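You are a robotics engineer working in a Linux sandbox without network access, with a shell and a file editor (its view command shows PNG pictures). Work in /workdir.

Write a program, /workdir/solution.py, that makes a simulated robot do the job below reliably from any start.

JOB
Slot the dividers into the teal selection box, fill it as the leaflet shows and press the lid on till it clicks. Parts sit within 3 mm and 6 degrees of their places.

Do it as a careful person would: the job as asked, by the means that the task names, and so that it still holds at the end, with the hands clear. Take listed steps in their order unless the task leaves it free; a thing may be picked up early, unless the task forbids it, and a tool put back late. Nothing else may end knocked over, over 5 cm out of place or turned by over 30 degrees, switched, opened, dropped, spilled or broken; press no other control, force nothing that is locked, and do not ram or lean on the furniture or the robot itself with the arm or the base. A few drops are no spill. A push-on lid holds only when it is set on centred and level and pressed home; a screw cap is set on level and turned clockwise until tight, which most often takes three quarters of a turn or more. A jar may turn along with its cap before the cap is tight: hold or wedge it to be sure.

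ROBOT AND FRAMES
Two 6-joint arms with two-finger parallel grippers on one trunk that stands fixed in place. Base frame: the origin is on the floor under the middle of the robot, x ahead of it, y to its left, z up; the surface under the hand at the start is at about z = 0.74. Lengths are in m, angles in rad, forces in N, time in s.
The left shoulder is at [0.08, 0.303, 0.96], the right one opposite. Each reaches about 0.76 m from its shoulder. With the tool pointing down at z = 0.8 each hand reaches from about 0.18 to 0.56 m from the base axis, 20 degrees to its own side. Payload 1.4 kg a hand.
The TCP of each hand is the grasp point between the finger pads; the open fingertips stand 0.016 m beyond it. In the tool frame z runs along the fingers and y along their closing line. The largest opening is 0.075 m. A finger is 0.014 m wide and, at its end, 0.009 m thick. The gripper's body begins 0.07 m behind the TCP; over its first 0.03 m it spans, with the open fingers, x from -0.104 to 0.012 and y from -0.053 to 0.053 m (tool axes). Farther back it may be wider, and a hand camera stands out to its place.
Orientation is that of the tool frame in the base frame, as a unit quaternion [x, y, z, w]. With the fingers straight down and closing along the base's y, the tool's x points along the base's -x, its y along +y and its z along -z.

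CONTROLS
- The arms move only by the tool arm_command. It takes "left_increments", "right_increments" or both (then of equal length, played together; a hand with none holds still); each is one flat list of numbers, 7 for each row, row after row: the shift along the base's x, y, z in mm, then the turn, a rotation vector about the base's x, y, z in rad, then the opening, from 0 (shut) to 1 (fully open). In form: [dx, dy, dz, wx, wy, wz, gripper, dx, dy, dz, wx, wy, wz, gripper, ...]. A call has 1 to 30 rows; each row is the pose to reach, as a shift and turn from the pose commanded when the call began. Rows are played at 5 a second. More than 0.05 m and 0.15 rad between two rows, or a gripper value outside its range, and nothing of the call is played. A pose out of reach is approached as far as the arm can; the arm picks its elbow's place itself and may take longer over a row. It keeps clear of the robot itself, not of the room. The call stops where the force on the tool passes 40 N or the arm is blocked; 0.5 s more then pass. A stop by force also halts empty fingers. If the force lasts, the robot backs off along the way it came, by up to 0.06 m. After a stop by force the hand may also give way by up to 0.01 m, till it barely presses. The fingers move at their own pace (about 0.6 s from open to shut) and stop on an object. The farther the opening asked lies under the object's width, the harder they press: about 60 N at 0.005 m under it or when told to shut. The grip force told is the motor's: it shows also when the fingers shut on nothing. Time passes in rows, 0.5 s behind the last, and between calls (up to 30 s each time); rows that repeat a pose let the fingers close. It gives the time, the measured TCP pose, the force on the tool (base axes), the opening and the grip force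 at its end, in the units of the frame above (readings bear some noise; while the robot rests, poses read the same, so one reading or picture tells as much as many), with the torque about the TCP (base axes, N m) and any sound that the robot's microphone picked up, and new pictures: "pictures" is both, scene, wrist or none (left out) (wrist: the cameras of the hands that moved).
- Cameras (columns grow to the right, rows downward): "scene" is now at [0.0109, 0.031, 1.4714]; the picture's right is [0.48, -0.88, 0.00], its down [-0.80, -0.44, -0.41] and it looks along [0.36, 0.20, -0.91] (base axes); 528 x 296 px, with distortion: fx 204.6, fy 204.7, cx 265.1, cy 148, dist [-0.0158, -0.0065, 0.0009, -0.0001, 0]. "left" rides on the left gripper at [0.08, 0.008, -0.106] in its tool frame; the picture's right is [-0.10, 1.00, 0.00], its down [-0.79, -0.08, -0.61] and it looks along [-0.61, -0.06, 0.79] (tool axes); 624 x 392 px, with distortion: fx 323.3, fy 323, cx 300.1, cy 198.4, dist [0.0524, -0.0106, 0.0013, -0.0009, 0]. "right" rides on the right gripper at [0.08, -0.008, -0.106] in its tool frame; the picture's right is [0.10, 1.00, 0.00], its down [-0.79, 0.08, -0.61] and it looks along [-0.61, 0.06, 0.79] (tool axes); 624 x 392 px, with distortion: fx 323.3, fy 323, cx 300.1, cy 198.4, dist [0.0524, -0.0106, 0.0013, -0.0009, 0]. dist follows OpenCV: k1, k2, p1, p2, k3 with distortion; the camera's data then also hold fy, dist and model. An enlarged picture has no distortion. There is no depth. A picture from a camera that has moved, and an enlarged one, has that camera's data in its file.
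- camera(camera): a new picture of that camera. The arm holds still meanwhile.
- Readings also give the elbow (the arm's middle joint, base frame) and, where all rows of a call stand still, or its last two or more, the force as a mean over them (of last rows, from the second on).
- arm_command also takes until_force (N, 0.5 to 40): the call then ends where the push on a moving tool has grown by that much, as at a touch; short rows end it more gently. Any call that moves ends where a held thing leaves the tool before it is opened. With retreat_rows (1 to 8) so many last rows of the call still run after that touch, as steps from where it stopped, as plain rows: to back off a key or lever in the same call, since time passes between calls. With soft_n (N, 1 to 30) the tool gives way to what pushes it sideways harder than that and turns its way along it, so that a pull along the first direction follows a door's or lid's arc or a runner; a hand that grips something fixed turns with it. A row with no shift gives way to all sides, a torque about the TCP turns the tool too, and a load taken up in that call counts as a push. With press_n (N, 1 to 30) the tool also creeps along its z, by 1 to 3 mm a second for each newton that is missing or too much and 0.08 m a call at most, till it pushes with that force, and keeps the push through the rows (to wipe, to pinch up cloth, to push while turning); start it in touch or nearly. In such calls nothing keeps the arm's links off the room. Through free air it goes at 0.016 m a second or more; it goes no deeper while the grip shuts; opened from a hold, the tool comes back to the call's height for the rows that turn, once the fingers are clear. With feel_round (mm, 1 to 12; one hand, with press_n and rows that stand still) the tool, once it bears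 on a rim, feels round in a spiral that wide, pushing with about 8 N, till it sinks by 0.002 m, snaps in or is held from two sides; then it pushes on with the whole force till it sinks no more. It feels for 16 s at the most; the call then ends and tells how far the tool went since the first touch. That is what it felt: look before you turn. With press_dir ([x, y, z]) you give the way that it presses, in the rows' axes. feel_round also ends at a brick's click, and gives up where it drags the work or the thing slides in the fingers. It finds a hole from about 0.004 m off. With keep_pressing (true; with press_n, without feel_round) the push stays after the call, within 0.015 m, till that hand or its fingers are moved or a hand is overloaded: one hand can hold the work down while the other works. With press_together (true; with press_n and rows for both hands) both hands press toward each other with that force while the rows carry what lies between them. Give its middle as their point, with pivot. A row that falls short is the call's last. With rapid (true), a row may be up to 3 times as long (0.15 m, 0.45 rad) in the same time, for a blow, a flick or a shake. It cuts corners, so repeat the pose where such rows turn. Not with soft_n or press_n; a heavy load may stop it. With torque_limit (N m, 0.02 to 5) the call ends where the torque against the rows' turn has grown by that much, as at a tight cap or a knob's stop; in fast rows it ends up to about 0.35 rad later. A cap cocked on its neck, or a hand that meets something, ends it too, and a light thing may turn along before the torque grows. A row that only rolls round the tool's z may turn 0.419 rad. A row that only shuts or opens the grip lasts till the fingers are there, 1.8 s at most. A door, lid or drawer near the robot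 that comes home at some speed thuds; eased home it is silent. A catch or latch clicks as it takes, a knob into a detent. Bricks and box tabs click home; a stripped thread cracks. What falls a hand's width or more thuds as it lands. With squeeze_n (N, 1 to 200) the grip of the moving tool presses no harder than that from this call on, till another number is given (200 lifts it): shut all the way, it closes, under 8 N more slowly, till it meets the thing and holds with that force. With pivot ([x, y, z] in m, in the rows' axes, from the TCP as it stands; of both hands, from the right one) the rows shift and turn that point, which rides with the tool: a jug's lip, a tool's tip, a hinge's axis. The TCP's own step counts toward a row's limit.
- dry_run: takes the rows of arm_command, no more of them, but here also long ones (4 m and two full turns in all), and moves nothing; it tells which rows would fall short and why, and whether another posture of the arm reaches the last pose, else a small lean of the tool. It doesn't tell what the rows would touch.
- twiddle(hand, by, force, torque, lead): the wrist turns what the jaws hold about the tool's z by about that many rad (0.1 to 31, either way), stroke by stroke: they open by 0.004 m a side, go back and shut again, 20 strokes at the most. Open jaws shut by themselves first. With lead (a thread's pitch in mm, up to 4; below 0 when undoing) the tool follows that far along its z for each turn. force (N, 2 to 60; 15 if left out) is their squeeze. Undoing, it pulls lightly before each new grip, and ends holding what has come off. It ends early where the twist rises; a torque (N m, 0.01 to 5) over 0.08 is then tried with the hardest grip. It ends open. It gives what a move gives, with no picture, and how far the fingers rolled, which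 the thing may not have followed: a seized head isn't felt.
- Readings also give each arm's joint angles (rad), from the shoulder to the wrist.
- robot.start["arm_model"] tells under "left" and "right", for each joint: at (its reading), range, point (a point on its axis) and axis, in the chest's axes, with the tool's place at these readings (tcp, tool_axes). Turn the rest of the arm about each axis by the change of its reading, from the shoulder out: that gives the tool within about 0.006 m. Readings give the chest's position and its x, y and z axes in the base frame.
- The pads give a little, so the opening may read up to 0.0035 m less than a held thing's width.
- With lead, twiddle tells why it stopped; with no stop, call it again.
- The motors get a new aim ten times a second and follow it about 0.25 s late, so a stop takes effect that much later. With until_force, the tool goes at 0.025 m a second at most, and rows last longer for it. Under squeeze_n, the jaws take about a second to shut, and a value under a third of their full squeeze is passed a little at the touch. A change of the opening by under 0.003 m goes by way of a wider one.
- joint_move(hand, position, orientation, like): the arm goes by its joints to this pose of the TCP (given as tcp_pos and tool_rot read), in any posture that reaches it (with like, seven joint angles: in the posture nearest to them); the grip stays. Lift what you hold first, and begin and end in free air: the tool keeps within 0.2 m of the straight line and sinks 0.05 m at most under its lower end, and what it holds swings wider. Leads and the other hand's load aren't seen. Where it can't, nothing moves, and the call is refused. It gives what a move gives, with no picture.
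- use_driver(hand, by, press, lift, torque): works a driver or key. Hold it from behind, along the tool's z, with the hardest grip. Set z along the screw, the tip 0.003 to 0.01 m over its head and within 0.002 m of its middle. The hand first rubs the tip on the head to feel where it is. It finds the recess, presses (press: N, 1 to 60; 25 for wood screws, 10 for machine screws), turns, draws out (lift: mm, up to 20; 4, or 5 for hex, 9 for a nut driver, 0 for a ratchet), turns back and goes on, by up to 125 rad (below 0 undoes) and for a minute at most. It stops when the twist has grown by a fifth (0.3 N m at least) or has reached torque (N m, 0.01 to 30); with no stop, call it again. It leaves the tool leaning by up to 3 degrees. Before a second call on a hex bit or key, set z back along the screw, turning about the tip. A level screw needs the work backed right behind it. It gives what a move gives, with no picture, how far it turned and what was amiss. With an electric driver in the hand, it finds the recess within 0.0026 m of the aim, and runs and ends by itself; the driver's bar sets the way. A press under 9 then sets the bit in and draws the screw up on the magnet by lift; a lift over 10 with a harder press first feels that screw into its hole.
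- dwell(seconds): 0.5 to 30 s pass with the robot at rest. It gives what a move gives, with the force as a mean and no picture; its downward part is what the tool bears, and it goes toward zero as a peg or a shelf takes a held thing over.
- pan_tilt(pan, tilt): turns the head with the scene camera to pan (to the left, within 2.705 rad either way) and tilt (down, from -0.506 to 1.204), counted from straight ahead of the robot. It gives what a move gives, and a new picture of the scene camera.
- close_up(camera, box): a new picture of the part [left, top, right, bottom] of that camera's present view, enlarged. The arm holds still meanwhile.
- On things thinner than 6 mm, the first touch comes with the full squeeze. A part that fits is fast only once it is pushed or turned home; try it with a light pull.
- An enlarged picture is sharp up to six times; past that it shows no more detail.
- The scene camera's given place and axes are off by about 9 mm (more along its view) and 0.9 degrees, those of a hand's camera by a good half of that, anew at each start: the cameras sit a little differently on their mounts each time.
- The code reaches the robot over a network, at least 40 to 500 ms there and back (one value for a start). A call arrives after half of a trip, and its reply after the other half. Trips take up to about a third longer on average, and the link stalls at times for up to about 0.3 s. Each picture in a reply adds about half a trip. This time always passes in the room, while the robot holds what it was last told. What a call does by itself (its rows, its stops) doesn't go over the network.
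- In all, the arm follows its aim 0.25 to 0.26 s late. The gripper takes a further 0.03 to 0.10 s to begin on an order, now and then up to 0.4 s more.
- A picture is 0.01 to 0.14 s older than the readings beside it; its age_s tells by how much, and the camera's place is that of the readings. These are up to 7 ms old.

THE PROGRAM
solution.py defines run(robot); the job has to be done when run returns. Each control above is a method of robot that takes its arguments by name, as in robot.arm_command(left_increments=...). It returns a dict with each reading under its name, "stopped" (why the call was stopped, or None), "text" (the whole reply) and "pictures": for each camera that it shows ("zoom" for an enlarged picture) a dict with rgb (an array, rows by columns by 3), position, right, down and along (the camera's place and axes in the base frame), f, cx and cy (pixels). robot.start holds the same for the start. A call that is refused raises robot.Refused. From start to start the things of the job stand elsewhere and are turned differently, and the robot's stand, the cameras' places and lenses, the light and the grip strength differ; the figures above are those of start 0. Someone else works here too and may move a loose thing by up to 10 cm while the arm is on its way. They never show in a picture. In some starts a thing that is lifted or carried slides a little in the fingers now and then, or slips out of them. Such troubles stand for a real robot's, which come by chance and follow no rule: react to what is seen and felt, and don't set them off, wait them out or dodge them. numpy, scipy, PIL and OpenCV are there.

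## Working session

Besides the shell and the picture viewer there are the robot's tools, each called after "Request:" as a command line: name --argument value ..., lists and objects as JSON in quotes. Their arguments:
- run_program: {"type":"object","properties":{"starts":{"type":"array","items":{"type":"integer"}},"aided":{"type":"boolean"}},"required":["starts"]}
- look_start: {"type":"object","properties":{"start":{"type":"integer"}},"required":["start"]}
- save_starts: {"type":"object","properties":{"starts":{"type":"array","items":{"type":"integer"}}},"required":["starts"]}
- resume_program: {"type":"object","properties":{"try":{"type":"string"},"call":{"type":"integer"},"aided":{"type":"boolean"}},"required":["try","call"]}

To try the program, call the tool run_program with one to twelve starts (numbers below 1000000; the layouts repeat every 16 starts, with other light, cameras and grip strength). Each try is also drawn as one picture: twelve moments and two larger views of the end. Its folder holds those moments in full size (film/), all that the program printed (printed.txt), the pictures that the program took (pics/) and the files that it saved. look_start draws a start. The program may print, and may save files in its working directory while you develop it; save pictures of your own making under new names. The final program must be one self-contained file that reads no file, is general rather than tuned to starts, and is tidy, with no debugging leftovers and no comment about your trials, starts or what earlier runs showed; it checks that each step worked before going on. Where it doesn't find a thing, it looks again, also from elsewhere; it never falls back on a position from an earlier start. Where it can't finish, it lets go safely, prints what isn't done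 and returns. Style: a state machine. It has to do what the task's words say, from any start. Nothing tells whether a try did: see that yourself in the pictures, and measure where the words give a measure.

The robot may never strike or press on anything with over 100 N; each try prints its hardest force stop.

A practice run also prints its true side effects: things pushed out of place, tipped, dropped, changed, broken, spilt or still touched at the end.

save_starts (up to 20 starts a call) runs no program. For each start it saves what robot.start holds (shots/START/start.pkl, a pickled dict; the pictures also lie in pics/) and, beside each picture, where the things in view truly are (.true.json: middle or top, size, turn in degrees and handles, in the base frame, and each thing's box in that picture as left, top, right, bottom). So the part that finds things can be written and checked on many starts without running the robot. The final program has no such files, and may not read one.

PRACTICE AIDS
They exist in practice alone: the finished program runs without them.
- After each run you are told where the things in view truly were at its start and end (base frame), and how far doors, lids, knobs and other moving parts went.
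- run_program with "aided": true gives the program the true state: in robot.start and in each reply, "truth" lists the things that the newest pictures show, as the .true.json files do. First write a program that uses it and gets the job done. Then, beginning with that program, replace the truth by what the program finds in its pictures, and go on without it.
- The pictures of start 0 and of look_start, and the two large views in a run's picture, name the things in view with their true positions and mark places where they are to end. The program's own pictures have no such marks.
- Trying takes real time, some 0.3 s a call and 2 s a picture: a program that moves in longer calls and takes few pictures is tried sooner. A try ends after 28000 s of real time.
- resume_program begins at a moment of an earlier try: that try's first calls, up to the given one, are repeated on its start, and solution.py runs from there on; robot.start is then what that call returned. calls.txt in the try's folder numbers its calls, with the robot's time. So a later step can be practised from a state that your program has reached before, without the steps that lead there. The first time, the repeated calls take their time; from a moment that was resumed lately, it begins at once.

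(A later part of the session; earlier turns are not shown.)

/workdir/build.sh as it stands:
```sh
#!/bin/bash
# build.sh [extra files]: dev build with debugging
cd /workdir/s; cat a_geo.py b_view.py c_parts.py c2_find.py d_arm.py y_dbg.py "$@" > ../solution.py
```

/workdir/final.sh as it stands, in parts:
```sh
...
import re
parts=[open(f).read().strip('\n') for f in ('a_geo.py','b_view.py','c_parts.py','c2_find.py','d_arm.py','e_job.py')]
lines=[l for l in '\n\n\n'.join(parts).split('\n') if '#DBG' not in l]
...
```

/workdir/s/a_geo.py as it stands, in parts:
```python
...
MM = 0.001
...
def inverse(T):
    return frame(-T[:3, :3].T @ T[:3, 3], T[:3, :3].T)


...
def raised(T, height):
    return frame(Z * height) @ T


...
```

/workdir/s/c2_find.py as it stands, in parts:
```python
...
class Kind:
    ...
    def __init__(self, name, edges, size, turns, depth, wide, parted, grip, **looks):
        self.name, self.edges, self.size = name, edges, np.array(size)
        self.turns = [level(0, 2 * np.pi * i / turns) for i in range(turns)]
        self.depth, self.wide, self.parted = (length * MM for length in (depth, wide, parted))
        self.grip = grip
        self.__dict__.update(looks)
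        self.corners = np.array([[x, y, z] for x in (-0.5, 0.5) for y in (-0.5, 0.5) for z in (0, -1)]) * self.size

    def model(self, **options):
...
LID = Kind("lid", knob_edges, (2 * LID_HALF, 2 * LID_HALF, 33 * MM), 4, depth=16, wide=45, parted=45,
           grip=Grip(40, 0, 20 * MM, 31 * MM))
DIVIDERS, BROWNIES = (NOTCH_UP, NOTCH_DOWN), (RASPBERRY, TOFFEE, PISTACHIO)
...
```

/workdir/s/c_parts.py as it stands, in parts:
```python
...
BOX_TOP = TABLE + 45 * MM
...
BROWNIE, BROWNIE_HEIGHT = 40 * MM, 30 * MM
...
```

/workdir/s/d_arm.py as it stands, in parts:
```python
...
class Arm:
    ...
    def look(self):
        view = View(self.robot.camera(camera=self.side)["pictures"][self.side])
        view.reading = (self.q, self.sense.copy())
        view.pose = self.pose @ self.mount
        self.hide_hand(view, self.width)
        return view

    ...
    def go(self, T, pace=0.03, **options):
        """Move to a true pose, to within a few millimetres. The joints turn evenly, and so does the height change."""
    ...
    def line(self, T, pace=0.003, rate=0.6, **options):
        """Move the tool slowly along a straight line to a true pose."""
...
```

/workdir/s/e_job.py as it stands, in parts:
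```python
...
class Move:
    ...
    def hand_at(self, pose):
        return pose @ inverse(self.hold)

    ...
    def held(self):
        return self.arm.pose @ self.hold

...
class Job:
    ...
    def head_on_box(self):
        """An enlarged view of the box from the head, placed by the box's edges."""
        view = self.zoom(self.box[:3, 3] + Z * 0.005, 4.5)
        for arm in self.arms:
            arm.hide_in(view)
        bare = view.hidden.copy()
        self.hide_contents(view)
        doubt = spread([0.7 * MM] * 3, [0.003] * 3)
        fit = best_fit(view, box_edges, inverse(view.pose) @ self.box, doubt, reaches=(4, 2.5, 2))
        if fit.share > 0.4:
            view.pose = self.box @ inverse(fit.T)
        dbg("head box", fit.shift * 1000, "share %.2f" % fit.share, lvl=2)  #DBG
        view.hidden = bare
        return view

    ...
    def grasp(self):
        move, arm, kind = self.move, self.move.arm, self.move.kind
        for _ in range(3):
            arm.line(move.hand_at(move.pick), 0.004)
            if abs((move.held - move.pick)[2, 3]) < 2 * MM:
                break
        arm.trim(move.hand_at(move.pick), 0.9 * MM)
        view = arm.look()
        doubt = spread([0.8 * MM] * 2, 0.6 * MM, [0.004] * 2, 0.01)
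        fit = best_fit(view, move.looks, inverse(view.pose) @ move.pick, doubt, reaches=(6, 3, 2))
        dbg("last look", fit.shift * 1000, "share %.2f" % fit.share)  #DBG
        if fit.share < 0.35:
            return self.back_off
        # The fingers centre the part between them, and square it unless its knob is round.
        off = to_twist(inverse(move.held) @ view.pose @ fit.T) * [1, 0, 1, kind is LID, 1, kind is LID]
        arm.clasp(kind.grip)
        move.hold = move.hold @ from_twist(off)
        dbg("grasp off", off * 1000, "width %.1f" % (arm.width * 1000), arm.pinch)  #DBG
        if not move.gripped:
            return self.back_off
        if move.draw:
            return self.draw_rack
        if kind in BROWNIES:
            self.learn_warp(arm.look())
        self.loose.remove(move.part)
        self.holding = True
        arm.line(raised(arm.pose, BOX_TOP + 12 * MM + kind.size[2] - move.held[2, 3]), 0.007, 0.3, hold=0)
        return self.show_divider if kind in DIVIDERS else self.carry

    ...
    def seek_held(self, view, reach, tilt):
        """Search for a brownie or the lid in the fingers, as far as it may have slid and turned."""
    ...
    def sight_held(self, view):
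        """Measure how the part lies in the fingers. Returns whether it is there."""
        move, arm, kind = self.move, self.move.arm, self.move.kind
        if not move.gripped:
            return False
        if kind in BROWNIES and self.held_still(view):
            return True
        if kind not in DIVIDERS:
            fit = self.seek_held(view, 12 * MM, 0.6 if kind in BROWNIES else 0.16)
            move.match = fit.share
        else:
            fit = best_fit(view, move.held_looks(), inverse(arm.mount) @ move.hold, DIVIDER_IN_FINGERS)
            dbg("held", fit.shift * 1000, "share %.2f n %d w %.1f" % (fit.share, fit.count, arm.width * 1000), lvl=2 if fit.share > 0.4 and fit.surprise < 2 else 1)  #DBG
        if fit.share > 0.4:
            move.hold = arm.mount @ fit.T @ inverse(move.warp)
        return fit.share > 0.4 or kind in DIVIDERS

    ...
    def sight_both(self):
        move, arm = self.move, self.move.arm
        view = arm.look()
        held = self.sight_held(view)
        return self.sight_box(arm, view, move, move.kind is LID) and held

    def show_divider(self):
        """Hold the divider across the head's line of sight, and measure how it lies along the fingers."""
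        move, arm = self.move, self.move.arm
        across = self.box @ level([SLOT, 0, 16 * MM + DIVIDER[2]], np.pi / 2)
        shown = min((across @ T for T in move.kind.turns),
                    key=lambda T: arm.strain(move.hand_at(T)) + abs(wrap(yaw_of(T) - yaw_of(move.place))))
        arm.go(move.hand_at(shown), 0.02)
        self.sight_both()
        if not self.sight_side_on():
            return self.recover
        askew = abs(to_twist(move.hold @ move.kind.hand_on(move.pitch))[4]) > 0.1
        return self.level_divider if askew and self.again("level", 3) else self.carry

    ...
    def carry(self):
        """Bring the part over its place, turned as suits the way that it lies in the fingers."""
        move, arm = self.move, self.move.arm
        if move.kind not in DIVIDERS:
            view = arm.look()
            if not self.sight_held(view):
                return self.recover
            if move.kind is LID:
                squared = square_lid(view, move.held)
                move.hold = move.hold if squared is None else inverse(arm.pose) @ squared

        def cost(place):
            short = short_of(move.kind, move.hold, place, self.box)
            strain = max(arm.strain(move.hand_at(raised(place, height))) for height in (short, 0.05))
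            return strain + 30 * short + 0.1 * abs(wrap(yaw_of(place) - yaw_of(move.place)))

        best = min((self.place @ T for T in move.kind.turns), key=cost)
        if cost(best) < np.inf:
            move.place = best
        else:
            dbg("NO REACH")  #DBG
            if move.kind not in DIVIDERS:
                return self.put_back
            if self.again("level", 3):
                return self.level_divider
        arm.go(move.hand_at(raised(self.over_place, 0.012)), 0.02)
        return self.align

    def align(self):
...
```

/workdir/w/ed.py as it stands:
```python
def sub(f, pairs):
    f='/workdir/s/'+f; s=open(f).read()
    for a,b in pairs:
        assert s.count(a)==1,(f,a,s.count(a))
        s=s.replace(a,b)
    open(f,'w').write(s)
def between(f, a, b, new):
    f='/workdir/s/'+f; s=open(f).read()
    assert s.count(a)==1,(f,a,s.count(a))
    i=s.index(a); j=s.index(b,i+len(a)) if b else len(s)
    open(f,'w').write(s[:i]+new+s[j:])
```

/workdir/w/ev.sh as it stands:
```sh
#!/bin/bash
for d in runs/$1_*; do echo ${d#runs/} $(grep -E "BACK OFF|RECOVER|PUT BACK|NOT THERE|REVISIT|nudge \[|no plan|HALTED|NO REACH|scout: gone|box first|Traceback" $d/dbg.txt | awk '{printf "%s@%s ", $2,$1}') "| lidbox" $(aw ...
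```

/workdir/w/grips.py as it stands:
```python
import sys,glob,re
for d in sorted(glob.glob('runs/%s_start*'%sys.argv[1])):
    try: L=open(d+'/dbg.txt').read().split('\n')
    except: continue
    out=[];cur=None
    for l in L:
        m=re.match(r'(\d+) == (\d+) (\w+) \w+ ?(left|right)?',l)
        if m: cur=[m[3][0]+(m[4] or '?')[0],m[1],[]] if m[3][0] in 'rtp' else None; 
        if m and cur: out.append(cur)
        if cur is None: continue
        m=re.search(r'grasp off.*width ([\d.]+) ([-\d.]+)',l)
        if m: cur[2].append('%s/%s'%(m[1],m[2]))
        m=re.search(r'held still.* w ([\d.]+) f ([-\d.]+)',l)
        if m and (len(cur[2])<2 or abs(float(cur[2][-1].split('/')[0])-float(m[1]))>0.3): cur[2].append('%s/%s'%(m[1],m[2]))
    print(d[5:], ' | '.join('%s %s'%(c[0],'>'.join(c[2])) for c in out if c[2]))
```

View /tmp/m.png

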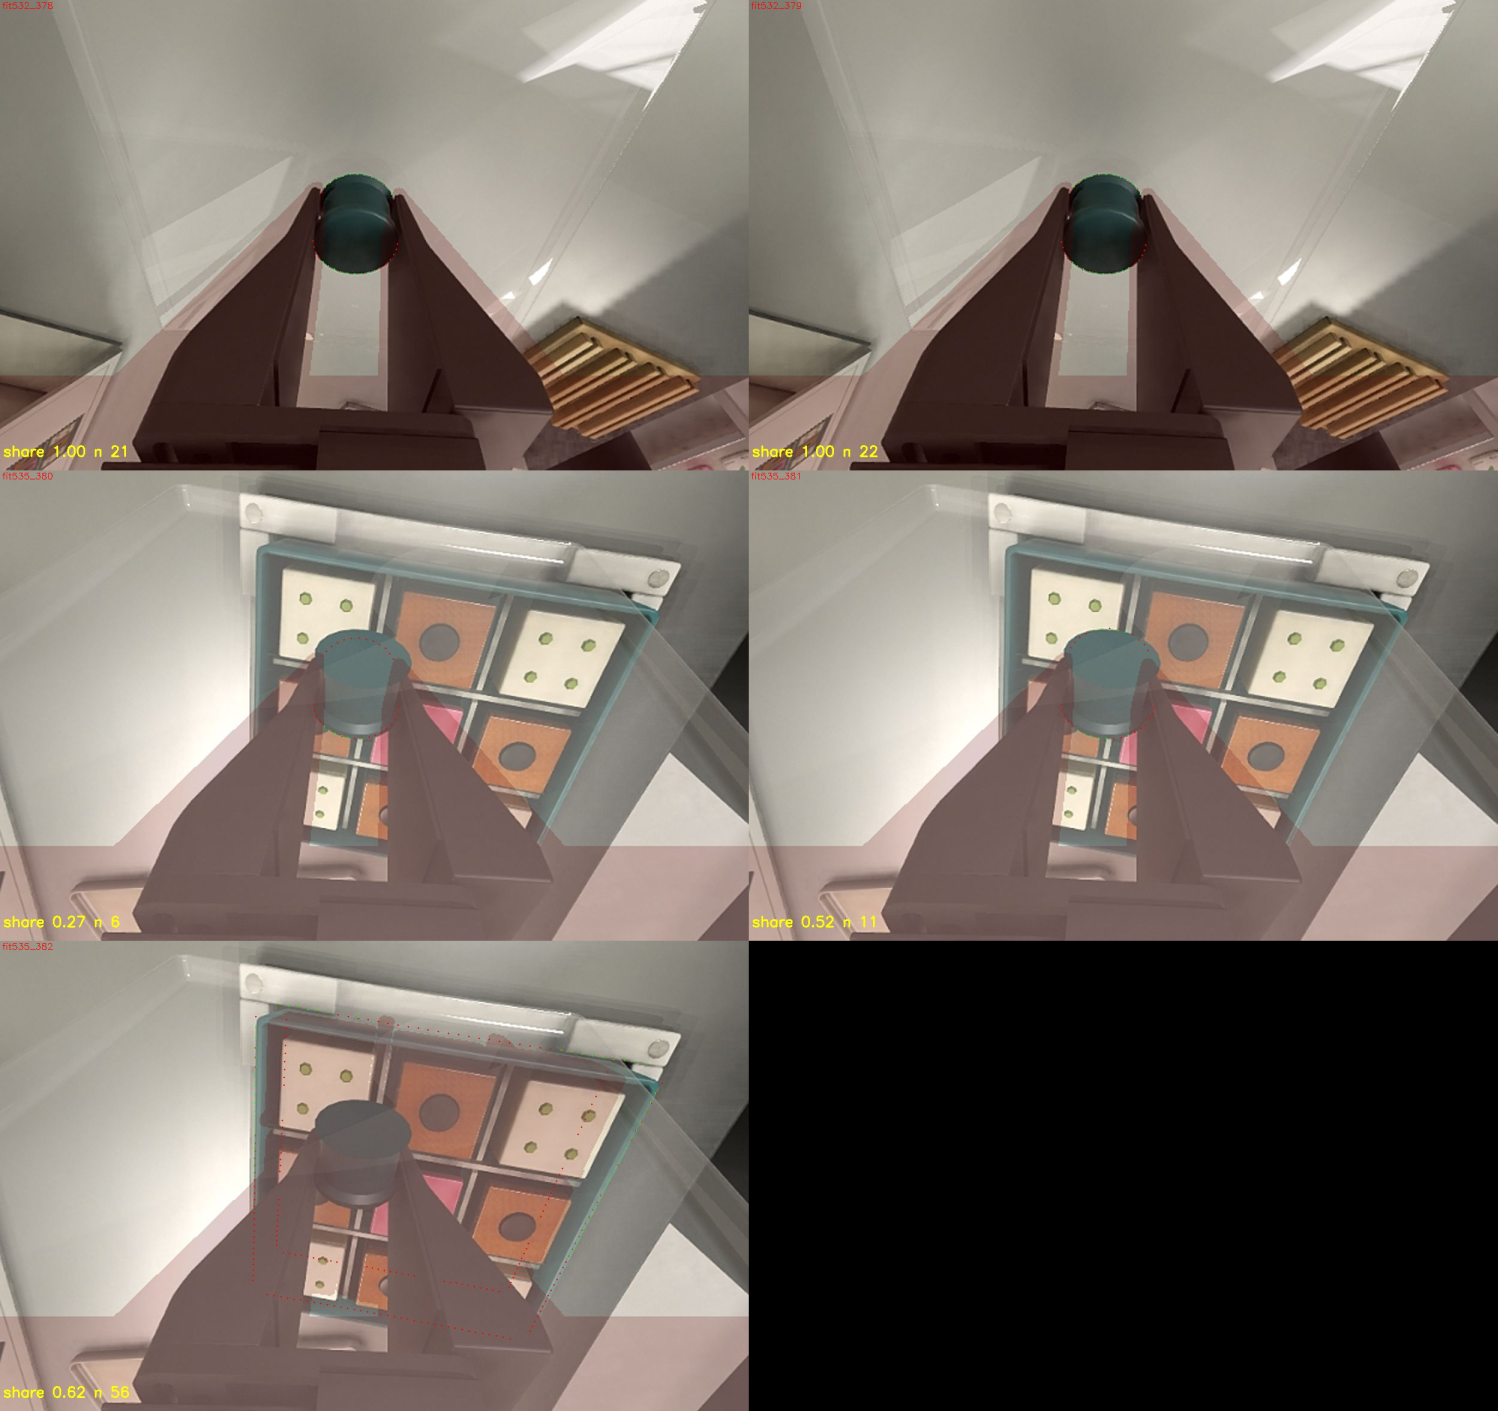

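```bash
cd /workdir && grep -h "seek held" runs/04[2-9]_*/dbg.txt | awk '$NF>24 && $NF<29' | sed 's/.*share \([0-9.]*\).*/\1/' | sort -n | uniq -c | head -30 | tr '\n' ';'
```

```text
      1 0.52;      1 0.57;      2 0.62;      1 0.67;      2 0.74;      3 0.78;      1 0.82;      2 0.83;      1 0.87;      1 0.90;      7 0.91;     15 0.95;     10 0.96;    175 1.00;
```

```bash
cd /workdir && python3 - <<'E'
import sys; sys.path.insert(0,'w')
from ed import *
sub('e_job.py',[('''            fit = self.seek_held(view, 12 * MM, 0.6 if kind in BROWNIES else 0.16)
''','''            fit = self.seek_held(view, 12 * MM, 0.6 if kind in BROWNIES else 0.32)
'''),
('''        if fit.share > 0.4:
            move.hold = arm.mount @ fit.T @ inverse(move.warp)
        return fit.share > 0.4 or kind in DIVIDERS
''','''        seen = fit.share > (0.68 if kind is LID else 0.4)
        if seen:
            move.hold = arm.mount @ fit.T @ inverse(move.warp)
        return seen or kind in DIVIDERS
'''),
('''        arm.line(raised(arm.pose, BOX_TOP + 12 * MM + kind.size[2] - move.held[2, 3]), 0.007, 0.3, hold=0)
''','''        arm.line(raised(arm.pose, BOX_TOP + kind.headroom + kind.size[2] - move.held[2, 3]), 0.007, 0.3, hold=0)
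'''),
('''        arm.go(move.hand_at(shown), 0.02)
        self.sight_both()
''','''        arm.go(move.hand_at(raised(shown, move.kind.headroom - 16 * MM)), 0.02)
        arm.line(move.hand_at(shown), 0.005)
        self.sight_both()
'''),
('''        arm.go(move.hand_at(raised(self.over_place, 0.012)), 0.02)
        return self.align
''','''        arm.go(move.hand_at(raised(self.over_place, move.kind.headroom if move.kind is LID else 12 * MM)), 0.02)
        return self.align if move.kind is not LID or self.sight_held(arm.look()) else self.recover
''')])
sub('c2_find.py',[('''        self.grip = grip
''','''        self.grip = grip
        # How high over the box's rim it is carried: a wide part hangs lower if it tilts in the fingers.
        self.headroom = 12 * MM + 0.18 * (size[0] - BROWNIE)
''')])
E
./build.sh e_job.py; python3 w/lint.py | head
```

```text
undefined set()
attrs {'self.STEP', 'kind.dot_radius', 'plan.STEP', 'kind.layers', 'kind.dots', 'arm.__dict__', 'self.__dict__'}
unused {'_', 'dbg_resume', 'truth', 'dbg_keep'}
```

Request:
run_program --starts '[248,249,250,251,252,253,254,255,256,257,258,259]'

```text
start 248: the program ran to its end; ended at 766 s after 526 calls; force stops 0; side effects: none; picture: runs/055_start248/film.png
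truly, at the start (base frame, m): cream divider middle [0.209, -0.256, 0.759], turned -89.0 degrees; cream divider middle [0.242, -0.255, 0.759], turned -89.0 degrees; cream divider middle [0.275, -0.255, 0.759], turned -89.0 degrees; cream divider middle [0.308, -0.254, 0.759], turned -89.0 degrees; raspberry brownie middle [0.325, 0.152, 0.759], turned -92.0 degrees; toffee brownie middle [0.349, 0.277, 0.759], turned 94.0 degrees; toffee brownie middle [0.413, 0.287, 0.759], turned -94.0 degrees; toffee brownie middle [0.504, 0.29, 0.759], turned 147.0 degrees; toffee brownie middle [0.483, 0.21, 0.759], turned -92.0 degrees; pistachio blondie middle [0.308, 0.219, 0.759], turned 3.0 degrees; pistachio blondie middle [0.407, 0.216, 0.759], turned -94.0 degrees; pistachio blondie middle [0.409, 0.131, 0.759], turned 13.0 degrees; pistachio blondie middle [0.477, 0.139, 0.759], turned -92.0 degrees; clear lid middle [0.461, -0.258, 0.756], turned -86.0 degrees; pink tip cover middle [0.246, 0.51, 0.761], turned -90.0 degrees; orange tip cover middle [0.309, 0.51, 0.761], turned -90.0 degrees
truly, at the end (base frame, m): cream divider middle [0.263, -0.016, 0.761], turned -90.0 degrees; cream divider middle [0.316, -0.016, 0.761], turned -90.0 degrees; cream divider middle [0.289, 0.011, 0.761], turned 0.0 degrees; cream divider middle [0.289, -0.042, 0.761], turned 0.0 degrees; raspberry brownie middle [0.289, -0.016, 0.765], turned -90.0 degrees; toffee brownie middle [0.341, -0.015, 0.765], turned 90.0 degrees; toffee brownie middle [0.239, -0.016, 0.765], turned -90.0 degrees; toffee brownie middle [0.289, 0.037, 0.765], turned 90.0 degrees; toffee brownie middle [0.288, -0.069, 0.765], turned -90.0 degrees; pistachio blondie middle [0.237, -0.067, 0.765], turned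 0.0 degrees; pistachio blondie middle [0.237, 0.037, 0.765], turned -90.0 degrees; pistachio blondie middle [0.342, 0.036, 0.765], turned 0.0 degrees; pistachio blondie middle [0.342, -0.068, 0.765], turned -90.0 degrees; clear lid middle [0.289, -0.016, 0.793], turned -90.0 degrees; orange tip cover middle [0.309, 0.51, 0.761], turned -90.0 degrees; green tip cover middle [0.372, 0.51, 0.761], turned -90.0 degrees
The box is filled and its lid is on.

start 249: the program ran to its end; ended at 823 s after 497 calls; force stops 0; side effects: none; picture: runs/055_start249/film.png
truly, at the start (base frame, m): 
truly, at the end (base frame, m): cream divider middle [0.416, -0.014, 0.761], turned -90.0 degrees; cream divider middle [0.363, -0.015, 0.761], turned -90.0 degrees; cream divider middle [0.389, 0.012, 0.761], turned -180.0 degrees; cream divider middle [0.389, -0.041, 0.761], turned -180.0 degrees; raspberry brownie middle [0.39, -0.015, 0.765], turned -89.0 degrees; toffee brownie middle [0.337, -0.015, 0.765], turned -90.0 degrees; toffee brownie middle [0.442, -0.015, 0.765], turned -90.0 degrees; toffee brownie middle [0.389, 0.04, 0.765], turned -180.0 degrees; toffee brownie middle [0.389, -0.068, 0.765], turned -90.0 degrees; pistachio blondie middle [0.337, 0.037, 0.765], turned -90.0 degrees; pistachio blondie middle [0.442, 0.037, 0.765], turned -89.0 degrees; pistachio blondie middle [0.337, -0.068, 0.765], turned -180.0 degrees; pistachio blondie middle [0.442, -0.067, 0.765], turned -90.0 degrees; clear lid middle [0.39, -0.015, 0.793], turned -90.0 degrees; pink tip cover middle [0.346, 0.51, 0.761], turned -90.0 degrees; orange tip cover middle [0.409, 0.51, 0.761], turned -90.0 degrees
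The box is filled and its lid is on.

start 250: the program ran to its end; ended at 861 s after 497 calls; force stops 0; side effects: none; picture: runs/055_start250/film.png
truly, at the start (base frame, m): cream divider middle [0.29, -0.237, 0.759], turned -94.0 degrees; cream divider middle [0.323, -0.239, 0.759], turned -94.0 degrees; cream divider middle [0.356, -0.241, 0.759], turned -94.0 degrees; cream divider middle [0.389, -0.244, 0.759], turned -94.0 degrees; raspberry brownie middle [0.391, 0.245, 0.759], turned -73.0 degrees; toffee brownie middle [0.322, 0.392, 0.759], turned -74.0 degrees; toffee brownie middle [0.394, 0.418, 0.759], turned -69.0 degrees; toffee brownie middle [0.483, 0.446, 0.759], turned 51.0 degrees; toffee brownie middle [0.497, 0.372, 0.759], turned -58.0 degrees; pistachio blondie middle [0.346, 0.325, 0.759], turned -74.0 degrees; pistachio blondie middle [0.418, 0.351, 0.759], turned -69.0 degrees; pistachio blondie middle [0.442, 0.284, 0.759], turned -72.0 degrees; pistachio blondie middle [0.513, 0.309, 0.759], turned -67.0 degrees; clear lid middle [0.515, -0.195, 0.756], turned -89.0 degrees; pink tip cover middle [0.346, 0.56, 0.761], turned -90.0 degrees; teal selection box middle [0.39, 0.035, 0.765], turned -90.0 degrees
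truly, at the end (base frame, m): cream divider middle [0.364, 0.036, 0.761], turned -90.0 degrees; cream divider middle [0.417, 0.036, 0.761], turned -90.0 degrees; cream divider middle [0.391, 0.063, 0.761], turned 180.0 degrees; cream divider middle [0.39, 0.01, 0.761], turned 180.0 degrees; raspberry brownie middle [0.39, 0.036, 0.765], turned -91.0 degrees; toffee brownie middle [0.39, -0.017, 0.765], turned -90.0 degrees; toffee brownie middle [0.443, 0.035, 0.765], turned -90.0 degrees; toffee brownie middle [0.39, 0.089, 0.765], turned 0.0 degrees; toffee brownie middle [0.337, 0.035, 0.765], turned 0.0 degrees; pistachio blondie middle [0.338, -0.016, 0.765], turned -90.0 degrees; pistachio blondie middle [0.338, 0.088, 0.765], turned -90.0 degrees; pistachio blondie middle [0.442, -0.016, 0.765], turned -90.0 degrees; pistachio blondie middle [0.442, 0.086, 0.765], turned -91.0 degrees; clear lid middle [0.39, 0.036, 0.793], turned -91.0 degrees; pink tip cover middle [0.346, 0.56, 0.761], turned -90.0 degrees; orange tip cover middle [0.409, 0.56, 0.761], turned -90.0 degrees
The box is filled and its lid is on.

start 251: the program ran to its end; ended at 865 s after 583 calls; force stops 0; side effects: none; picture: runs/055_start251/film.png
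truly, at the start (base frame, m): cream divider middle [0.293, -0.303, 0.759], turned -77.0 degrees; cream divider middle [0.325, -0.296, 0.759], turned -77.0 degrees; cream divider middle [0.358, -0.288, 0.759], turned -77.0 degrees; cream divider middle [0.39, -0.281, 0.759], turned -77.0 degrees; raspberry brownie middle [0.39, 0.164, 0.759], turned -85.0 degrees; toffee brownie middle [0.386, 0.306, 0.759], turned -92.0 degrees; toffee brownie middle [0.449, 0.298, 0.759], turned -20.0 degrees; toffee brownie middle [0.537, 0.324, 0.759], turned -151.0 degrees; toffee brownie middle [0.522, 0.237, 0.759], turned 169.0 degrees; pistachio blondie middle [0.388, 0.235, 0.759], turned -92.0 degrees; pistachio blondie middle [0.464, 0.237, 0.759], turned -87.0 degrees; pistachio blondie middle [0.475, 0.159, 0.759], turned -92.0 degrees; pistachio blondie middle [0.542, 0.169, 0.759], turned -85.0 degrees; clear lid middle [0.518, -0.321, 0.756], turned -89.0 degrees; pink tip cover middle [0.346, 0.46, 0.761], turned -90.0 degrees; teal selection box middle [0.39, -0.065, 0.765], turned -90.0 degrees
truly, at the end (base frame, m): cream divider middle [0.363, -0.066, 0.761], turned -90.0 degrees; cream divider middle [0.417, -0.067, 0.761], turned -90.0 degrees; cream divider middle [0.39, -0.093, 0.761], turned 0.0 degrees; cream divider middle [0.39, -0.04, 0.761], turned 0.0 degrees; raspberry brownie middle [0.391, -0.066, 0.765], turned -90.0 degrees; toffee brownie middle [0.39, -0.12, 0.765], turned -90.0 degrees; toffee brownie middle [0.337, -0.066, 0.765], turned 0.0 degrees; toffee brownie middle [0.389, -0.014, 0.765], turned 180.0 degrees; toffee brownie middle [0.441, -0.065, 0.765], turned 180.0 degrees; pistachio blondie middle [0.338, -0.116, 0.765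], turned -90.0 degrees; pistachio blondie middle [0.443, -0.014, 0.765], turned -90.0 degrees; pistachio blondie middle [0.442, -0.119, 0.765], turned -90.0 degrees; pistachio blondie middle [0.337, -0.014, 0.765], turned -180.0 degrees; clear lid middle [0.39, -0.066, 0.793], turned -90.0 degrees; pink tip cover middle [0.346, 0.46, 0.761], turned -90.0 degrees; orange tip cover middle [0.409, 0.46, 0.761], turned -90.0 degrees
The box is filled and its lid is on.

start 252: the program ran to its end; ended at 871 s after 569 calls; force stops 0; side effects: none; picture: runs/055_start252/film.png
truly, at the start (base frame, m): 
truly, at the end (base frame, m): cream divider middle [0.314, -0.015, 0.761], turned -90.0 degrees; cream divider middle [0.367, -0.015, 0.761], turned -90.0 degrees; cream divider middle [0.341, -0.041, 0.761], turned 0.0 degrees; cream divider middle [0.341, 0.012, 0.761], turned 0.0 degrees; raspberry brownie middle [0.34, -0.016, 0.765], turned 90.0 degrees; toffee brownie middle [0.341, -0.067, 0.765], turned -90.0 degrees; toffee brownie middle [0.288, -0.014, 0.765], turned -90.0 degrees; toffee brownie middle [0.34, 0.038, 0.765], turned -90.0 degrees; toffee brownie middle [0.393, -0.015, 0.765], turned -90.0 degrees; pistachio blondie middle [0.288, -0.066, 0.765], turned -90.0 degrees; pistachio blondie middle [0.393, 0.037, 0.765], turned -90.0 degrees; pistachio blondie middle [0.391, -0.067, 0.765], turned -90.0 degrees; pistachio blondie middle [0.288, 0.037, 0.765], turned 180.0 degrees; clear lid middle [0.34, -0.015, 0.793], turned -90.0 degrees; pink tip cover middle [0.296, 0.51, 0.761], turned -90.0 degrees; orange tip cover middle [0.359, 0.51, 0.761], turned -90.0 degrees
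The box is filled and its lid is on.

start 253: the program ran to its end; ended at 876 s after 561 calls; force stops 0; side effects: none; picture: runs/055_start253/film.png
truly, at the start (base frame, m): 
truly, at the end (base frame, m): cream divider middle [0.364, -0.115, 0.761], turned -90.0 degrees; cream divider middle [0.417, -0.114, 0.761], turned -90.0 degrees; cream divider middle [0.391, -0.141, 0.761], turned 0.0 degrees; cream divider middle [0.39, -0.088, 0.761], turned 0.0 degrees; raspberry brownie middle [0.391, -0.115, 0.765], turned 0.0 degrees; toffee brownie middle [0.337, -0.115, 0.765], turned 180.0 degrees; toffee brownie middle [0.444, -0.115, 0.765], turned -90.0 degrees; toffee brownie middle [0.39, -0.062, 0.765], turned 0.0 degrees; toffee brownie middle [0.39, -0.167, 0.765], turned -90.0 degrees; pistachio blondie middle [0.442, -0.168, 0.765], turned -180.0 degrees; pistachio blondie middle [0.337, -0.063, 0.765], turned -90.0 degrees; pistachio blondie middle [0.337, -0.167, 0.765], turned -90.0 degrees; pistachio blondie middle [0.442, -0.064, 0.765], turned -90.0 degrees; clear lid middle [0.391, -0.114, 0.793], turned -90.0 degrees; pink tip cover middle [0.346, 0.41, 0.761], turned -90.0 degrees; white screw ring middle [0.346, 0.47, 0.753], turned -90.0 degrees
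The box is filled and its lid is on.

start 254: the program ran to its end; ended at 882 s after 580 calls; force stops 0; side effects: none; picture: runs/055_start254/film.png
truly, at the start (base frame, m): 
truly, at the end (base frame, m): cream divider middle [0.363, -0.116, 0.761], turned -90.0 degrees; cream divider middle [0.415, -0.116, 0.761], turned -90.0 degrees; cream divider middle [0.389, -0.142, 0.761], turned -180.0 degrees; cream divider middle [0.389, -0.089, 0.761], turned -180.0 degrees; raspberry brownie middle [0.389, -0.115, 0.765], turned -90.0 degrees; toffee brownie middle [0.389, -0.063, 0.765], turned -180.0 degrees; toffee brownie middle [0.39, -0.168, 0.765], turned -90.0 degrees; toffee brownie middle [0.336, -0.116, 0.765], turned 180.0 degrees; toffee brownie middle [0.443, -0.115, 0.765], turned 180.0 degrees; pistachio blondie middle [0.44, -0.168, 0.765], turned -91.0 degrees; pistachio blondie middle [0.338, -0.063, 0.765], turned -90.0 degrees; pistachio blondie middle [0.338, -0.167, 0.765], turned -90.0 degrees; pistachio blondie middle [0.443, -0.063, 0.765], turned -90.0 degrees; clear lid middle [0.389, -0.116, 0.793], turned 90.0 degrees; pink tip cover middle [0.346, 0.41, 0.761], turned -90.0 degrees; white screw ring middle [0.346, 0.47, 0.753], turned -90.0 degrees
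The box is filled and its lid is on.

start 255: the program ran to its end; ended at 907 s after 573 calls; force stops 0; side effects: none; picture: runs/055_start255/film.png
truly, at the start (base frame, m): 
truly, at the end (base frame, m): cream divider middle [0.417, 0.086, 0.761], turned -90.0 degrees; cream divider middle [0.364, 0.086, 0.761], turned -90.0 degrees; cream divider middle [0.39, 0.112, 0.761], turned 0.0 degrees; cream divider middle [0.391, 0.06, 0.761], turned 180.0 degrees; raspberry brownie middle [0.39, 0.087, 0.765], turned -90.0 degrees; toffee brownie middle [0.444, 0.086, 0.764], turned 0.0 degrees; toffee brownie middle [0.39, 0.034, 0.765], turned -90.0 degrees; toffee brownie middle [0.39, 0.137, 0.765], turned -90.0 degrees; toffee brownie middle [0.338, 0.086, 0.765], turned -90.0 degrees; pistachio blondie middle [0.338, 0.034, 0.765], turned -90.0 degrees; pistachio blondie middle [0.442, 0.138, 0.765], turned -90.0 degrees; pistachio blondie middle [0.442, 0.034, 0.765], turned -90.0 degrees; pistachio blondie middle [0.337, 0.138, 0.765], turned -90.0 degrees; clear lid middle [0.39, 0.086, 0.793], turned 180.0 degrees; pink tip cover middle [0.346, 0.61, 0.761], turned -90.0 degrees; orange tip cover middle [0.409, 0.61, 0.761], turned -90.0 degrees
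The box is filled and its lid is on.

start 256: the program ran to its end; ended at 982 s after 588 calls; force stops 0; side effects: none; picture: runs/055_start256/film.png
truly, at the start (base frame, m): 
truly, at the end (base frame, m): cream divider middle [0.264, 0.086, 0.761], turned -90.0 degrees; cream divider middle [0.317, 0.086, 0.761], turned -90.0 degrees; cream divider middle [0.29, 0.113, 0.761], turned 0.0 degrees; cream divider middle [0.29, 0.06, 0.761], turned -180.0 degrees; raspberry brownie middle [0.29, 0.085, 0.765], turned 0.0 degrees; toffee brownie middle [0.29, 0.138, 0.765], turned 180.0 degrees; toffee brownie middle [0.238, 0.086, 0.765], turned -90.0 degrees; toffee brownie middle [0.341, 0.087, 0.765], turned -90.0 degrees; toffee brownie middle [0.291, 0.033, 0.765], turned -90.0 degrees; pistachio blondie middle [0.238, 0.034, 0.765], turned -90.0 degrees; pistachio blondie middle [0.237, 0.137, 0.765], turned -91.0 degrees; pistachio blondie middle [0.343, 0.139, 0.765], turned -90.0 degrees; pistachio blondie middle [0.343, 0.034, 0.765], turned -90.0 degrees; clear lid middle [0.29, 0.086, 0.793], turned -90.0 degrees; orange tip cover middle [0.309, 0.61, 0.761], turned -90.0 degrees; pink tip cover middle [0.246, 0.61, 0.761], turned -90.0 degrees
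The box is filled and its lid is on.

start 257: the program ran to its end; ended at 870 s after 617 calls; force stops 0; side effects: none; picture: runs/055_start257/film.png
truly, at the start (base frame, m): cream divider middle [0.285, -0.28, 0.759], turned -89.0 degrees; cream divider middle [0.318, -0.279, 0.759], turned -89.0 degrees; cream divider middle [0.351, -0.279, 0.759], turned -89.0 degrees; cream divider middle [0.384, -0.278, 0.759], turned -89.0 degrees; raspberry brownie middle [0.369, 0.183, 0.759], turned -102.0 degrees; toffee brownie middle [0.407, 0.32, 0.759], turned -109.0 degrees; toffee brownie middle [0.474, 0.29, 0.759], turned -138.0 degrees; toffee brownie middle [0.553, 0.28, 0.759], turned -107.0 degrees; toffee brownie middle [0.535, 0.212, 0.759], turned -102.0 degrees; pistachio blondie middle [0.388, 0.252, 0.759], turned -109.0 degrees; pistachio blondie middle [0.461, 0.232, 0.759], turned -104.0 degrees; pistachio blondie middle [0.443, 0.163, 0.759], turned -107.0 degrees; pistachio blondie middle [0.516, 0.143, 0.759], turned -102.0 degrees; clear lid middle [0.52, -0.245, 0.756], turned -165.0 degrees; pink tip cover middle [0.346, 0.51, 0.761], turned -90.0 degrees; white screw ring middle [0.346, 0.57, 0.753], turned -90.0 degrees
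truly, at the end (base frame, m): cream divider middle [0.363, -0.016, 0.761], turned -90.0 degrees; cream divider middle [0.416, -0.016, 0.761], turned -90.0 degrees; cream divider middle [0.389, -0.043, 0.761], turned 0.0 degrees; cream divider middle [0.389, 0.01, 0.761], turned 0.0 degrees; raspberry brownie middle [0.387, -0.016, 0.765], turned -90.0 degrees; toffee brownie middle [0.338, -0.015, 0.765], turned -90.0 degrees; toffee brownie middle [0.389, -0.068, 0.765], turned -180.0 degrees; toffee brownie middle [0.388, 0.037, 0.765], turned -90.0 degrees; toffee brownie middle [0.442, -0.015, 0.765], turned -90.0 degrees; pistachio blondie middle [0.337, 0.037, 0.765], turned -90.0 degrees; pistachio blondie middle [0.442, 0.036, 0.765], turned -90.0 degrees; pistachio blondie middle [0.337, -0.068, 0.765], turned -90.0 degrees; pistachio blondie middle [0.441, -0.07, 0.765], turned -90.0 degrees; clear lid middle [0.389, -0.016, 0.793], turned -180.0 degrees; pink tip cover middle [0.346, 0.51, 0.761], turned -90.0 degrees; orange tip cover middle [0.409, 0.51, 0.761], turned -90.0 degrees
The box is filled and its lid is on.

start 258: the program ran to its end; ended at 731 s after 493 calls; force stops 0; side effects: none; picture: runs/055_start258/film.png
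truly, at the start (base frame, m): cream divider middle [0.233, -0.203, 0.759], turned -77.0 degrees; cream divider middle [0.266, -0.195, 0.759], turned -77.0 degrees; cream divider middle [0.298, -0.188, 0.759], turned -77.0 degrees; cream divider middle [0.33, -0.18, 0.759], turned -77.0 degrees; raspberry brownie middle [0.301, 0.283, 0.759], turned 165.0 degrees; toffee brownie middle [0.344, 0.434, 0.759], turned -114.0 degrees; toffee brownie middle [0.415, 0.408, 0.759], turned -109.0 degrees; toffee brownie middle [0.487, 0.381, 0.759], turned -112.0 degrees; toffee brownie middle [0.462, 0.315, 0.759], turned -107.0 degrees; pistachio blondie middle [0.307, 0.356, 0.759], turned -74.0 degrees; pistachio blondie middle [0.396, 0.353, 0.759], turned 171.0 degrees; pistachio blondie middle [0.366, 0.274, 0.759], turned -112.0 degrees; pistachio blondie middle [0.438, 0.248, 0.759], turned -107.0 degrees; clear lid middle [0.463, -0.215, 0.756], turned 5.0 degrees; teal selection box middle [0.34, 0.035, 0.765], turned -90.0 degrees; brownie tray middle [0.391, 0.341, 0.745], turned -110.0 degrees
truly, at the end (base frame, m): cream divider middle [0.313, 0.035, 0.761], turned 90.0 degrees; cream divider middle [0.366, 0.035, 0.761], turned -90.0 degrees; cream divider middle [0.34, 0.009, 0.761], turned 0.0 degrees; cream divider middle [0.339, 0.062, 0.761], turned 0.0 degrees; raspberry brownie middle [0.34, 0.035, 0.765], turned -180.0 degrees; toffee brownie middle [0.288, 0.035, 0.765], turned -90.0 degrees; toffee brownie middle [0.339, 0.087, 0.765], turned 90.0 degrees; toffee brownie middle [0.391, 0.035, 0.765], turned -90.0 degrees; toffee brownie middle [0.34, -0.017, 0.765], turned -90.0 degrees; pistachio blondie middle [0.287, 0.087, 0.765],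 turned -90.0 degrees; pistachio blondie middle [0.391, 0.089, 0.765], turned -180.0 degrees; pistachio blondie middle [0.286, -0.018, 0.765], turned -90.0 degrees; pistachio blondie middle [0.392, -0.015, 0.765], turned -90.0 degrees; clear lid middle [0.34, 0.035, 0.793], turned 0.0 degrees; pink tip cover middle [0.296, 0.56, 0.761], turned -90.0 degrees; orange tip cover middle [0.359, 0.56, 0.761], turned -90.0 degrees
The box is filled and its lid is on.

start 259: the program ran to its end; ended at 417 s after 240 calls; force stops 0; side effects: sel bite0 broken; picture: runs/055_start259/film.png
truly, at the start (base frame, m): 
truly, at the end (base frame, m): cream divider middle [0.313, -0.016, 0.761], turned 90.0 degrees; cream divider middle [0.366, -0.016, 0.761], turned -90.0 degrees; cream divider middle [0.339, -0.042, 0.761], turned 0.0 degrees; cream divider middle [0.339, 0.01, 0.761], turned 0.0 degrees; raspberry brownie middle [0.33, 0.156, 0.759], turned 58.0 degrees; toffee brownie middle [0.307, 0.308, 0.759], turned -90.0 degrees; toffee brownie middle [0.371, 0.322, 0.759], turned -158.0 degrees; toffee brownie middle [0.458, 0.319, 0.759], turned -88.0 degrees; toffee brownie middle [0.485, 0.24, 0.759], turned 17.0 degrees; pistachio blondie middle [0.312, 0.237, 0.759], turned -90.0 degrees; pistachio blondie middle [0.388, 0.243, 0.759], turned -85.0 degrees; pistachio blondie middle [0.401, 0.159, 0.759], turned 159.0 degrees; pistachio blondie middle [0.48, 0.176, 0.759], turned 30.0 degrees; clear lid middle [0.501, -0.306, 0.756], turned -96.0 degrees; pink tip cover middle [0.296, 0.51, 0.761], turned -90.0 degrees; orange tip cover middle [0.359, 0.51, 0.761], turned -90.0 degrees
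Not done: 1 x raspberry brownie, 4 x toffee brownie, 4 x pistachio blondie, 1 x lid
```

```bash
cd /workdir; w/ev.sh 055 | cut -c1-260; awk '/== 4/{p=1} p' runs/055_start259/dbg.txt | grep -v "confirm\| follow \| trim \|^[0-9]* -- " | tr -s ' ' | cut -c1-150 | head -60; python3 w/grips.py 055
```

```text
055_start248 nudge@311 REVISIT@470 nudge@478 REVISIT@488 | lidbox 0.85 1.00 0.92 0.91
055_start249 box@347 nudge@444 REVISIT@453 | lidbox 0.94 0.96 1.00 1.00
055_start250 BACK@410 no@412 RECOVER@441 | lidbox 1.00 1.00 1.00 1.00 0.98
055_start251 nudge@265 nudge@276 nudge@313 | lidbox 0.87 0.87 0.93 0.95
055_start252 nudge@264 nudge@361 nudge@462 RECOVER@541 | lidbox 0.99 0.92 0.96 0.90 1.00 1.00 1.00 1.00
055_start253 scout:@218 nudge@488 BACK@504 no@506 BACK@525 | lidbox 1.00 0.95 1.00 1.00
055_start254 nudge@301 nudge@412 nudge@424 nudge@510 | lidbox 0.96 0.96 0.99 1.00
055_start255 BACK@212 nudge@289 nudge@303 nudge@313 nudge@385 RECOVER@533 | lidbox 0.91 0.92 0.82 0.87 0.89 0.86 0.85 0.83 0.92
055_start256 BACK@170 nudge@310 nudge@324 BACK@334 REVISIT@537 | lidbox 0.65 0.65 0.65 0.61 0.67
055_start257 nudge@358 BACK@370 no@372 nudge@554 REVISIT@563 nudge@571 | lidbox 0.95 0.96 0.97 0.96
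055_start258 RECOVER@459 | lidbox 1.00 0.91 1.00 1.00 0.96 0.96 1.00 1.00 1.00
055_start259 BACK@196 scout:@201 no@201 no@210 no@218 scout:@222 no@222 BACK@233 scout:@238 no@238 | lidbox
178 == 4 raspberry brownie left [321.3 158.1 773. ] yaw -31>1 pitch 0.0
182 found [('raspber', [318, 158, 772]), ('pistach', [375, 246, 773])]
184 aim [-0. 0.4 1. 1.2 -5.9 -1.7] share 0.99 s 0.6
184 miss [-1.2 -0.3 -4. -2.5 11.9 5.7]
189 last look [ 0.2 1.1 0.4 0.2 -0.4 3.9] share 0.99
190 clasp 38.3/5.7
191 clasp 37.1/0.8
192 clasp 37.1/1.8
193 clasp 37.1/1.4
194 ! stopped in row 3 (left hand): the held thing left the tool; the commanded pose is now the measured one ['stopped in row 3 (left hand): the held 
196 clasp 32.3/0.9
196 grasp off [ 1.3 0. -0.2 0. -4.1 0. ] width 32.3 0.9
196 BACK OFF
198 == 4 raspberry brownie left [317.6 158.4 772.7] yaw -121>-89 pitch 0.0
201 found [('pistach', [390, 162, 773]), ('pistach', [300, 240, 773])]
201 scout: gone
201 no plan for raspberry brownie 0
210 found [('toffee ', [475, 243, 773]), ('toffee ', [360, 324, 773]), ('toffee ', [448, 322, 774]), ('toffee ', [296, 310, 773]), ('pistach', [303, 2
210 square lid -5.7 deg, 599.5
210 found [('lid', [497, -304, 773])]
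210 survey ['lid', 'toffee ', 'toffee ', 'toffee ', 'toffee ', 'pistach', 'pistach', 'pistach', 'pistach']
210 no plan for raspberry brownie 0
218 found [('toffee ', [448, 322, 774]), ('toffee ', [360, 324, 773]), ('toffee ', [296, 310, 773]), ('toffee ', [475, 243, 773]), ('pistach', [303, 2
218 square lid -5.7 deg, 571.8
218 found [('lid', [497, -304, 773])]
218 survey ['lid', 'toffee ', 'toffee ', 'toffee ', 'toffee ', 'pistach', 'pistach', 'pistach', 'pistach']
218 no plan for raspberry brownie 0
220 found [('toffee ', [290, 309, 771]), ('pistach', [295, 239, 773]), ('pistach', [383, 163, 773]), ('raspber', [311, 155, 772]), ('toffee ', [354, 3
220 == 4 raspberry brownie left [311. 154.8 772.4] yaw -31>1 pitch 0.0
222 found [('pistach', [376, 247, 773])]
222 scout: gone
222 no plan for raspberry brownie 0
224 found [('toffee ', [292, 309, 771]), ('pistach', [297, 239, 773]), ('pistach', [385, 163, 773]), ('toffee ', [355, 324, 771]), ('raspber', [313, 1
224 == 4 raspberry brownie left [312.6 154.9 772.5] yaw -31>1 pitch 0.0
226 found [('pistach', [376, 246, 773]), ('raspber', [318, 158, 772])]
228 aim [-0.7 0.3 0.1 0.4 -2.2 1. ] share 0.62 s 0.3
228 miss [ 1.1 0.7 0.8 2.2 -1.9 5.8]
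230 last look [ 0.5 0.2 0.6 0.1 -0.6 -2. ] share 0.62
231 clasp 40.2/0.1
232 clasp 32.6/0.4
233 clasp 32.6/0.0
233 grasp off [ 0.6 -0. 0.1 -0. -0.5 0. ] width 32.6 0.0
233 BACK OFF
235 == 4 raspberry brownie left [317.7 158.4 772. ] yaw -121>-89 pitch 0.0
238 found [('pistach', [390, 163, 773]), ('pistach', [300, 241, 773])]
238 scout: gone
238 no plan for raspberry brownie 0
055_start248 rl 35.7/2.5>35.7/2.2 | tl 34.0/4.1>34.0/4.1 | tl 32.9/5.2>32.9/5.2 | tl 33.7/3.9>33.7/3.9 | tl 32.7/5.7>32.7/5.2 | pl 39.0/4.0>39.0/3.4 | pl 39.2/2.0>39.2/2.5 | pl 37.9/5.9>37.9/6.1 | pl 39.4/2.1>39.4/1.8
055_start249 rl 33.8/3.6>33.8/3.6 | tl 34.8/3.2>34.8/2.8 | tl 34.6/3.0>34.6/2.8 | tl 33.7/4.4>33.7/3.9 | tl 32.9/6.0>32.9/4.8 | pl 39.2/2.0>39.2/2.4 | pl 39.3/2.1>39.3/1.7 | pl 39.0/2.2>39.0/1.8 | pl 39.2/2.2>39.2/1.7
055_start250 rl 35.4/2.1>35.4/2.2 | tl 35.6/2.6>35.6/2.1 | tl 35.9/2.0>35.9/1.7 | tl 33.6/4.4>33.6/4.1 | tl 36.0/2.3>36.0/2.1 | pl 38.7/4.0>38.7/3.1 | pl 38.2/6.1>38.2/5.3 | pl 39.6/2.0>39.6/1.6 | pl 38.8/3.1>38.8/3.2
055_start251 rl 33.8/4.7>33.7/3.7>34.1/4.0 | tl 33.3/4.5>33.3/4.6 | tl 35.8/2.5>35.8/2.0 | tl 33.7/3.5>33.7/3.9 | tl 34.9/2.9>34.9/2.4 | pl 38.0/5.6>38.0/5.6 | pl 38.0/6.7>38.0/6.9 | pl 37.9/5.6>37.9/5.2 | pl 39.3/2.1>39.3/1.8
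055_start252 rl 33.1/4.6>33.1/4.4 | tl 35.3/2.5>35.3/2.5 | tl 34.6/3.1>34.6/3.2 | tl 35.1/3.2>35.1/2.8 | tl 34.6/3.4>34.6/3.2 | pl 39.3/2.5>39.3/2.4>36.4/17.8 | pl 38.3/4.6>38.3/4.7 | pl 39.2/2.1>39.2/1.9 | pl 38.3/4.1>38.3/3.8
055_start253 rr 32.8/5.5>32.8/5.1 | tl 35.5/2.3>35.5/2.2 | tl 33.6/3.9>33.6/4.5 | tl 33.6/4.7>33.6/3.9 | tl 33.8/3.9>33.8/4.9 | pr 38.1/5.4>38.1/5.5 | pr 39.4/2.2>39.4/1.8 | pl 38.6/4.1>38.6/4.3 | pl 38.2/5.3>38.2/5.9
055_start254 rl 35.2/2.1>35.2/2.2 | tl 34.6/2.5>34.6/2.7 | tl 35.3/2.3>35.3/2.2 | tl 35.5/2.4>35.5/2.6 | tl 35.4/2.6>35.4/2.4 | pr 39.3/2.1>39.3/1.3>38.0/5.7 | pl 37.9/7.0>37.9/6.6 | pl 38.1/5.4>38.1/6.2 | pl 38.9/2.9>38.9/3.1
055_start255 rl 35.0/3.1>35.0/2.6 | tl 33.2/4.6>33.2/4.5 | tl 32.7/5.1>32.7/5.2 | tl 35.2/2.5>35.2/2.5 | tl 32.6/6.0>32.7/5.3 | pl 39.3/2.2>39.3/1.9 | pl 39.0/2.3>39.0/2.0 | pl 39.3/2.1>39.3/1.7 | pl 38.1/6.3>38.1/6.2
055_start256 rl 32.8/6.1>32.7/5.6 | tl 33.4/4.5>33.4/4.1 | tl 35.6/2.4>35.6/1.9 | tl 34.9/2.8>34.9/2.6 | tl 35.2/2.7>35.2/2.4 | pl 39.3/2.4>39.3/2.3 | pl 38.0/7.4>38.0/7.2 | pl 38.9/2.8>38.9/2.9 | pl 39.2/2.4>39.2/2.5
055_start257 rl 35.4/2.2>35.4/2.7 | tl 34.9/2.8>34.9/2.5 | tl 33.9/3.9>33.9/4.6 | tl 34.5/2.9>34.5/3.3 | tl 34.5/3.6>34.5/2.7 | pl 37.9/7.4>37.9/6.9 | pl 37.7/6.1>37.7/6.2 | pl 39.2/2.3>39.2/2.4 | pl 38.1/6.3>38.1/6.0
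055_start258 rl 34.7/3.0>34.7/3.1 | tl 33.9/7.3>33.3/4.5 | tl 35.1/2.4>35.1/3.1 | tl 35.3/2.4>35.3/2.5 | tl 33.9/4.6>33.9/3.7 | pl 37.8/6.1>37.8/6.6 | pl 38.6/4.7>38.6/5.1 | pl 38.7/4.1>38.7/3.7 | pl 39.0/2.9>39.0/2.1
055_start259 rl 32.3/0.9 | rl 32.6/0.0
```

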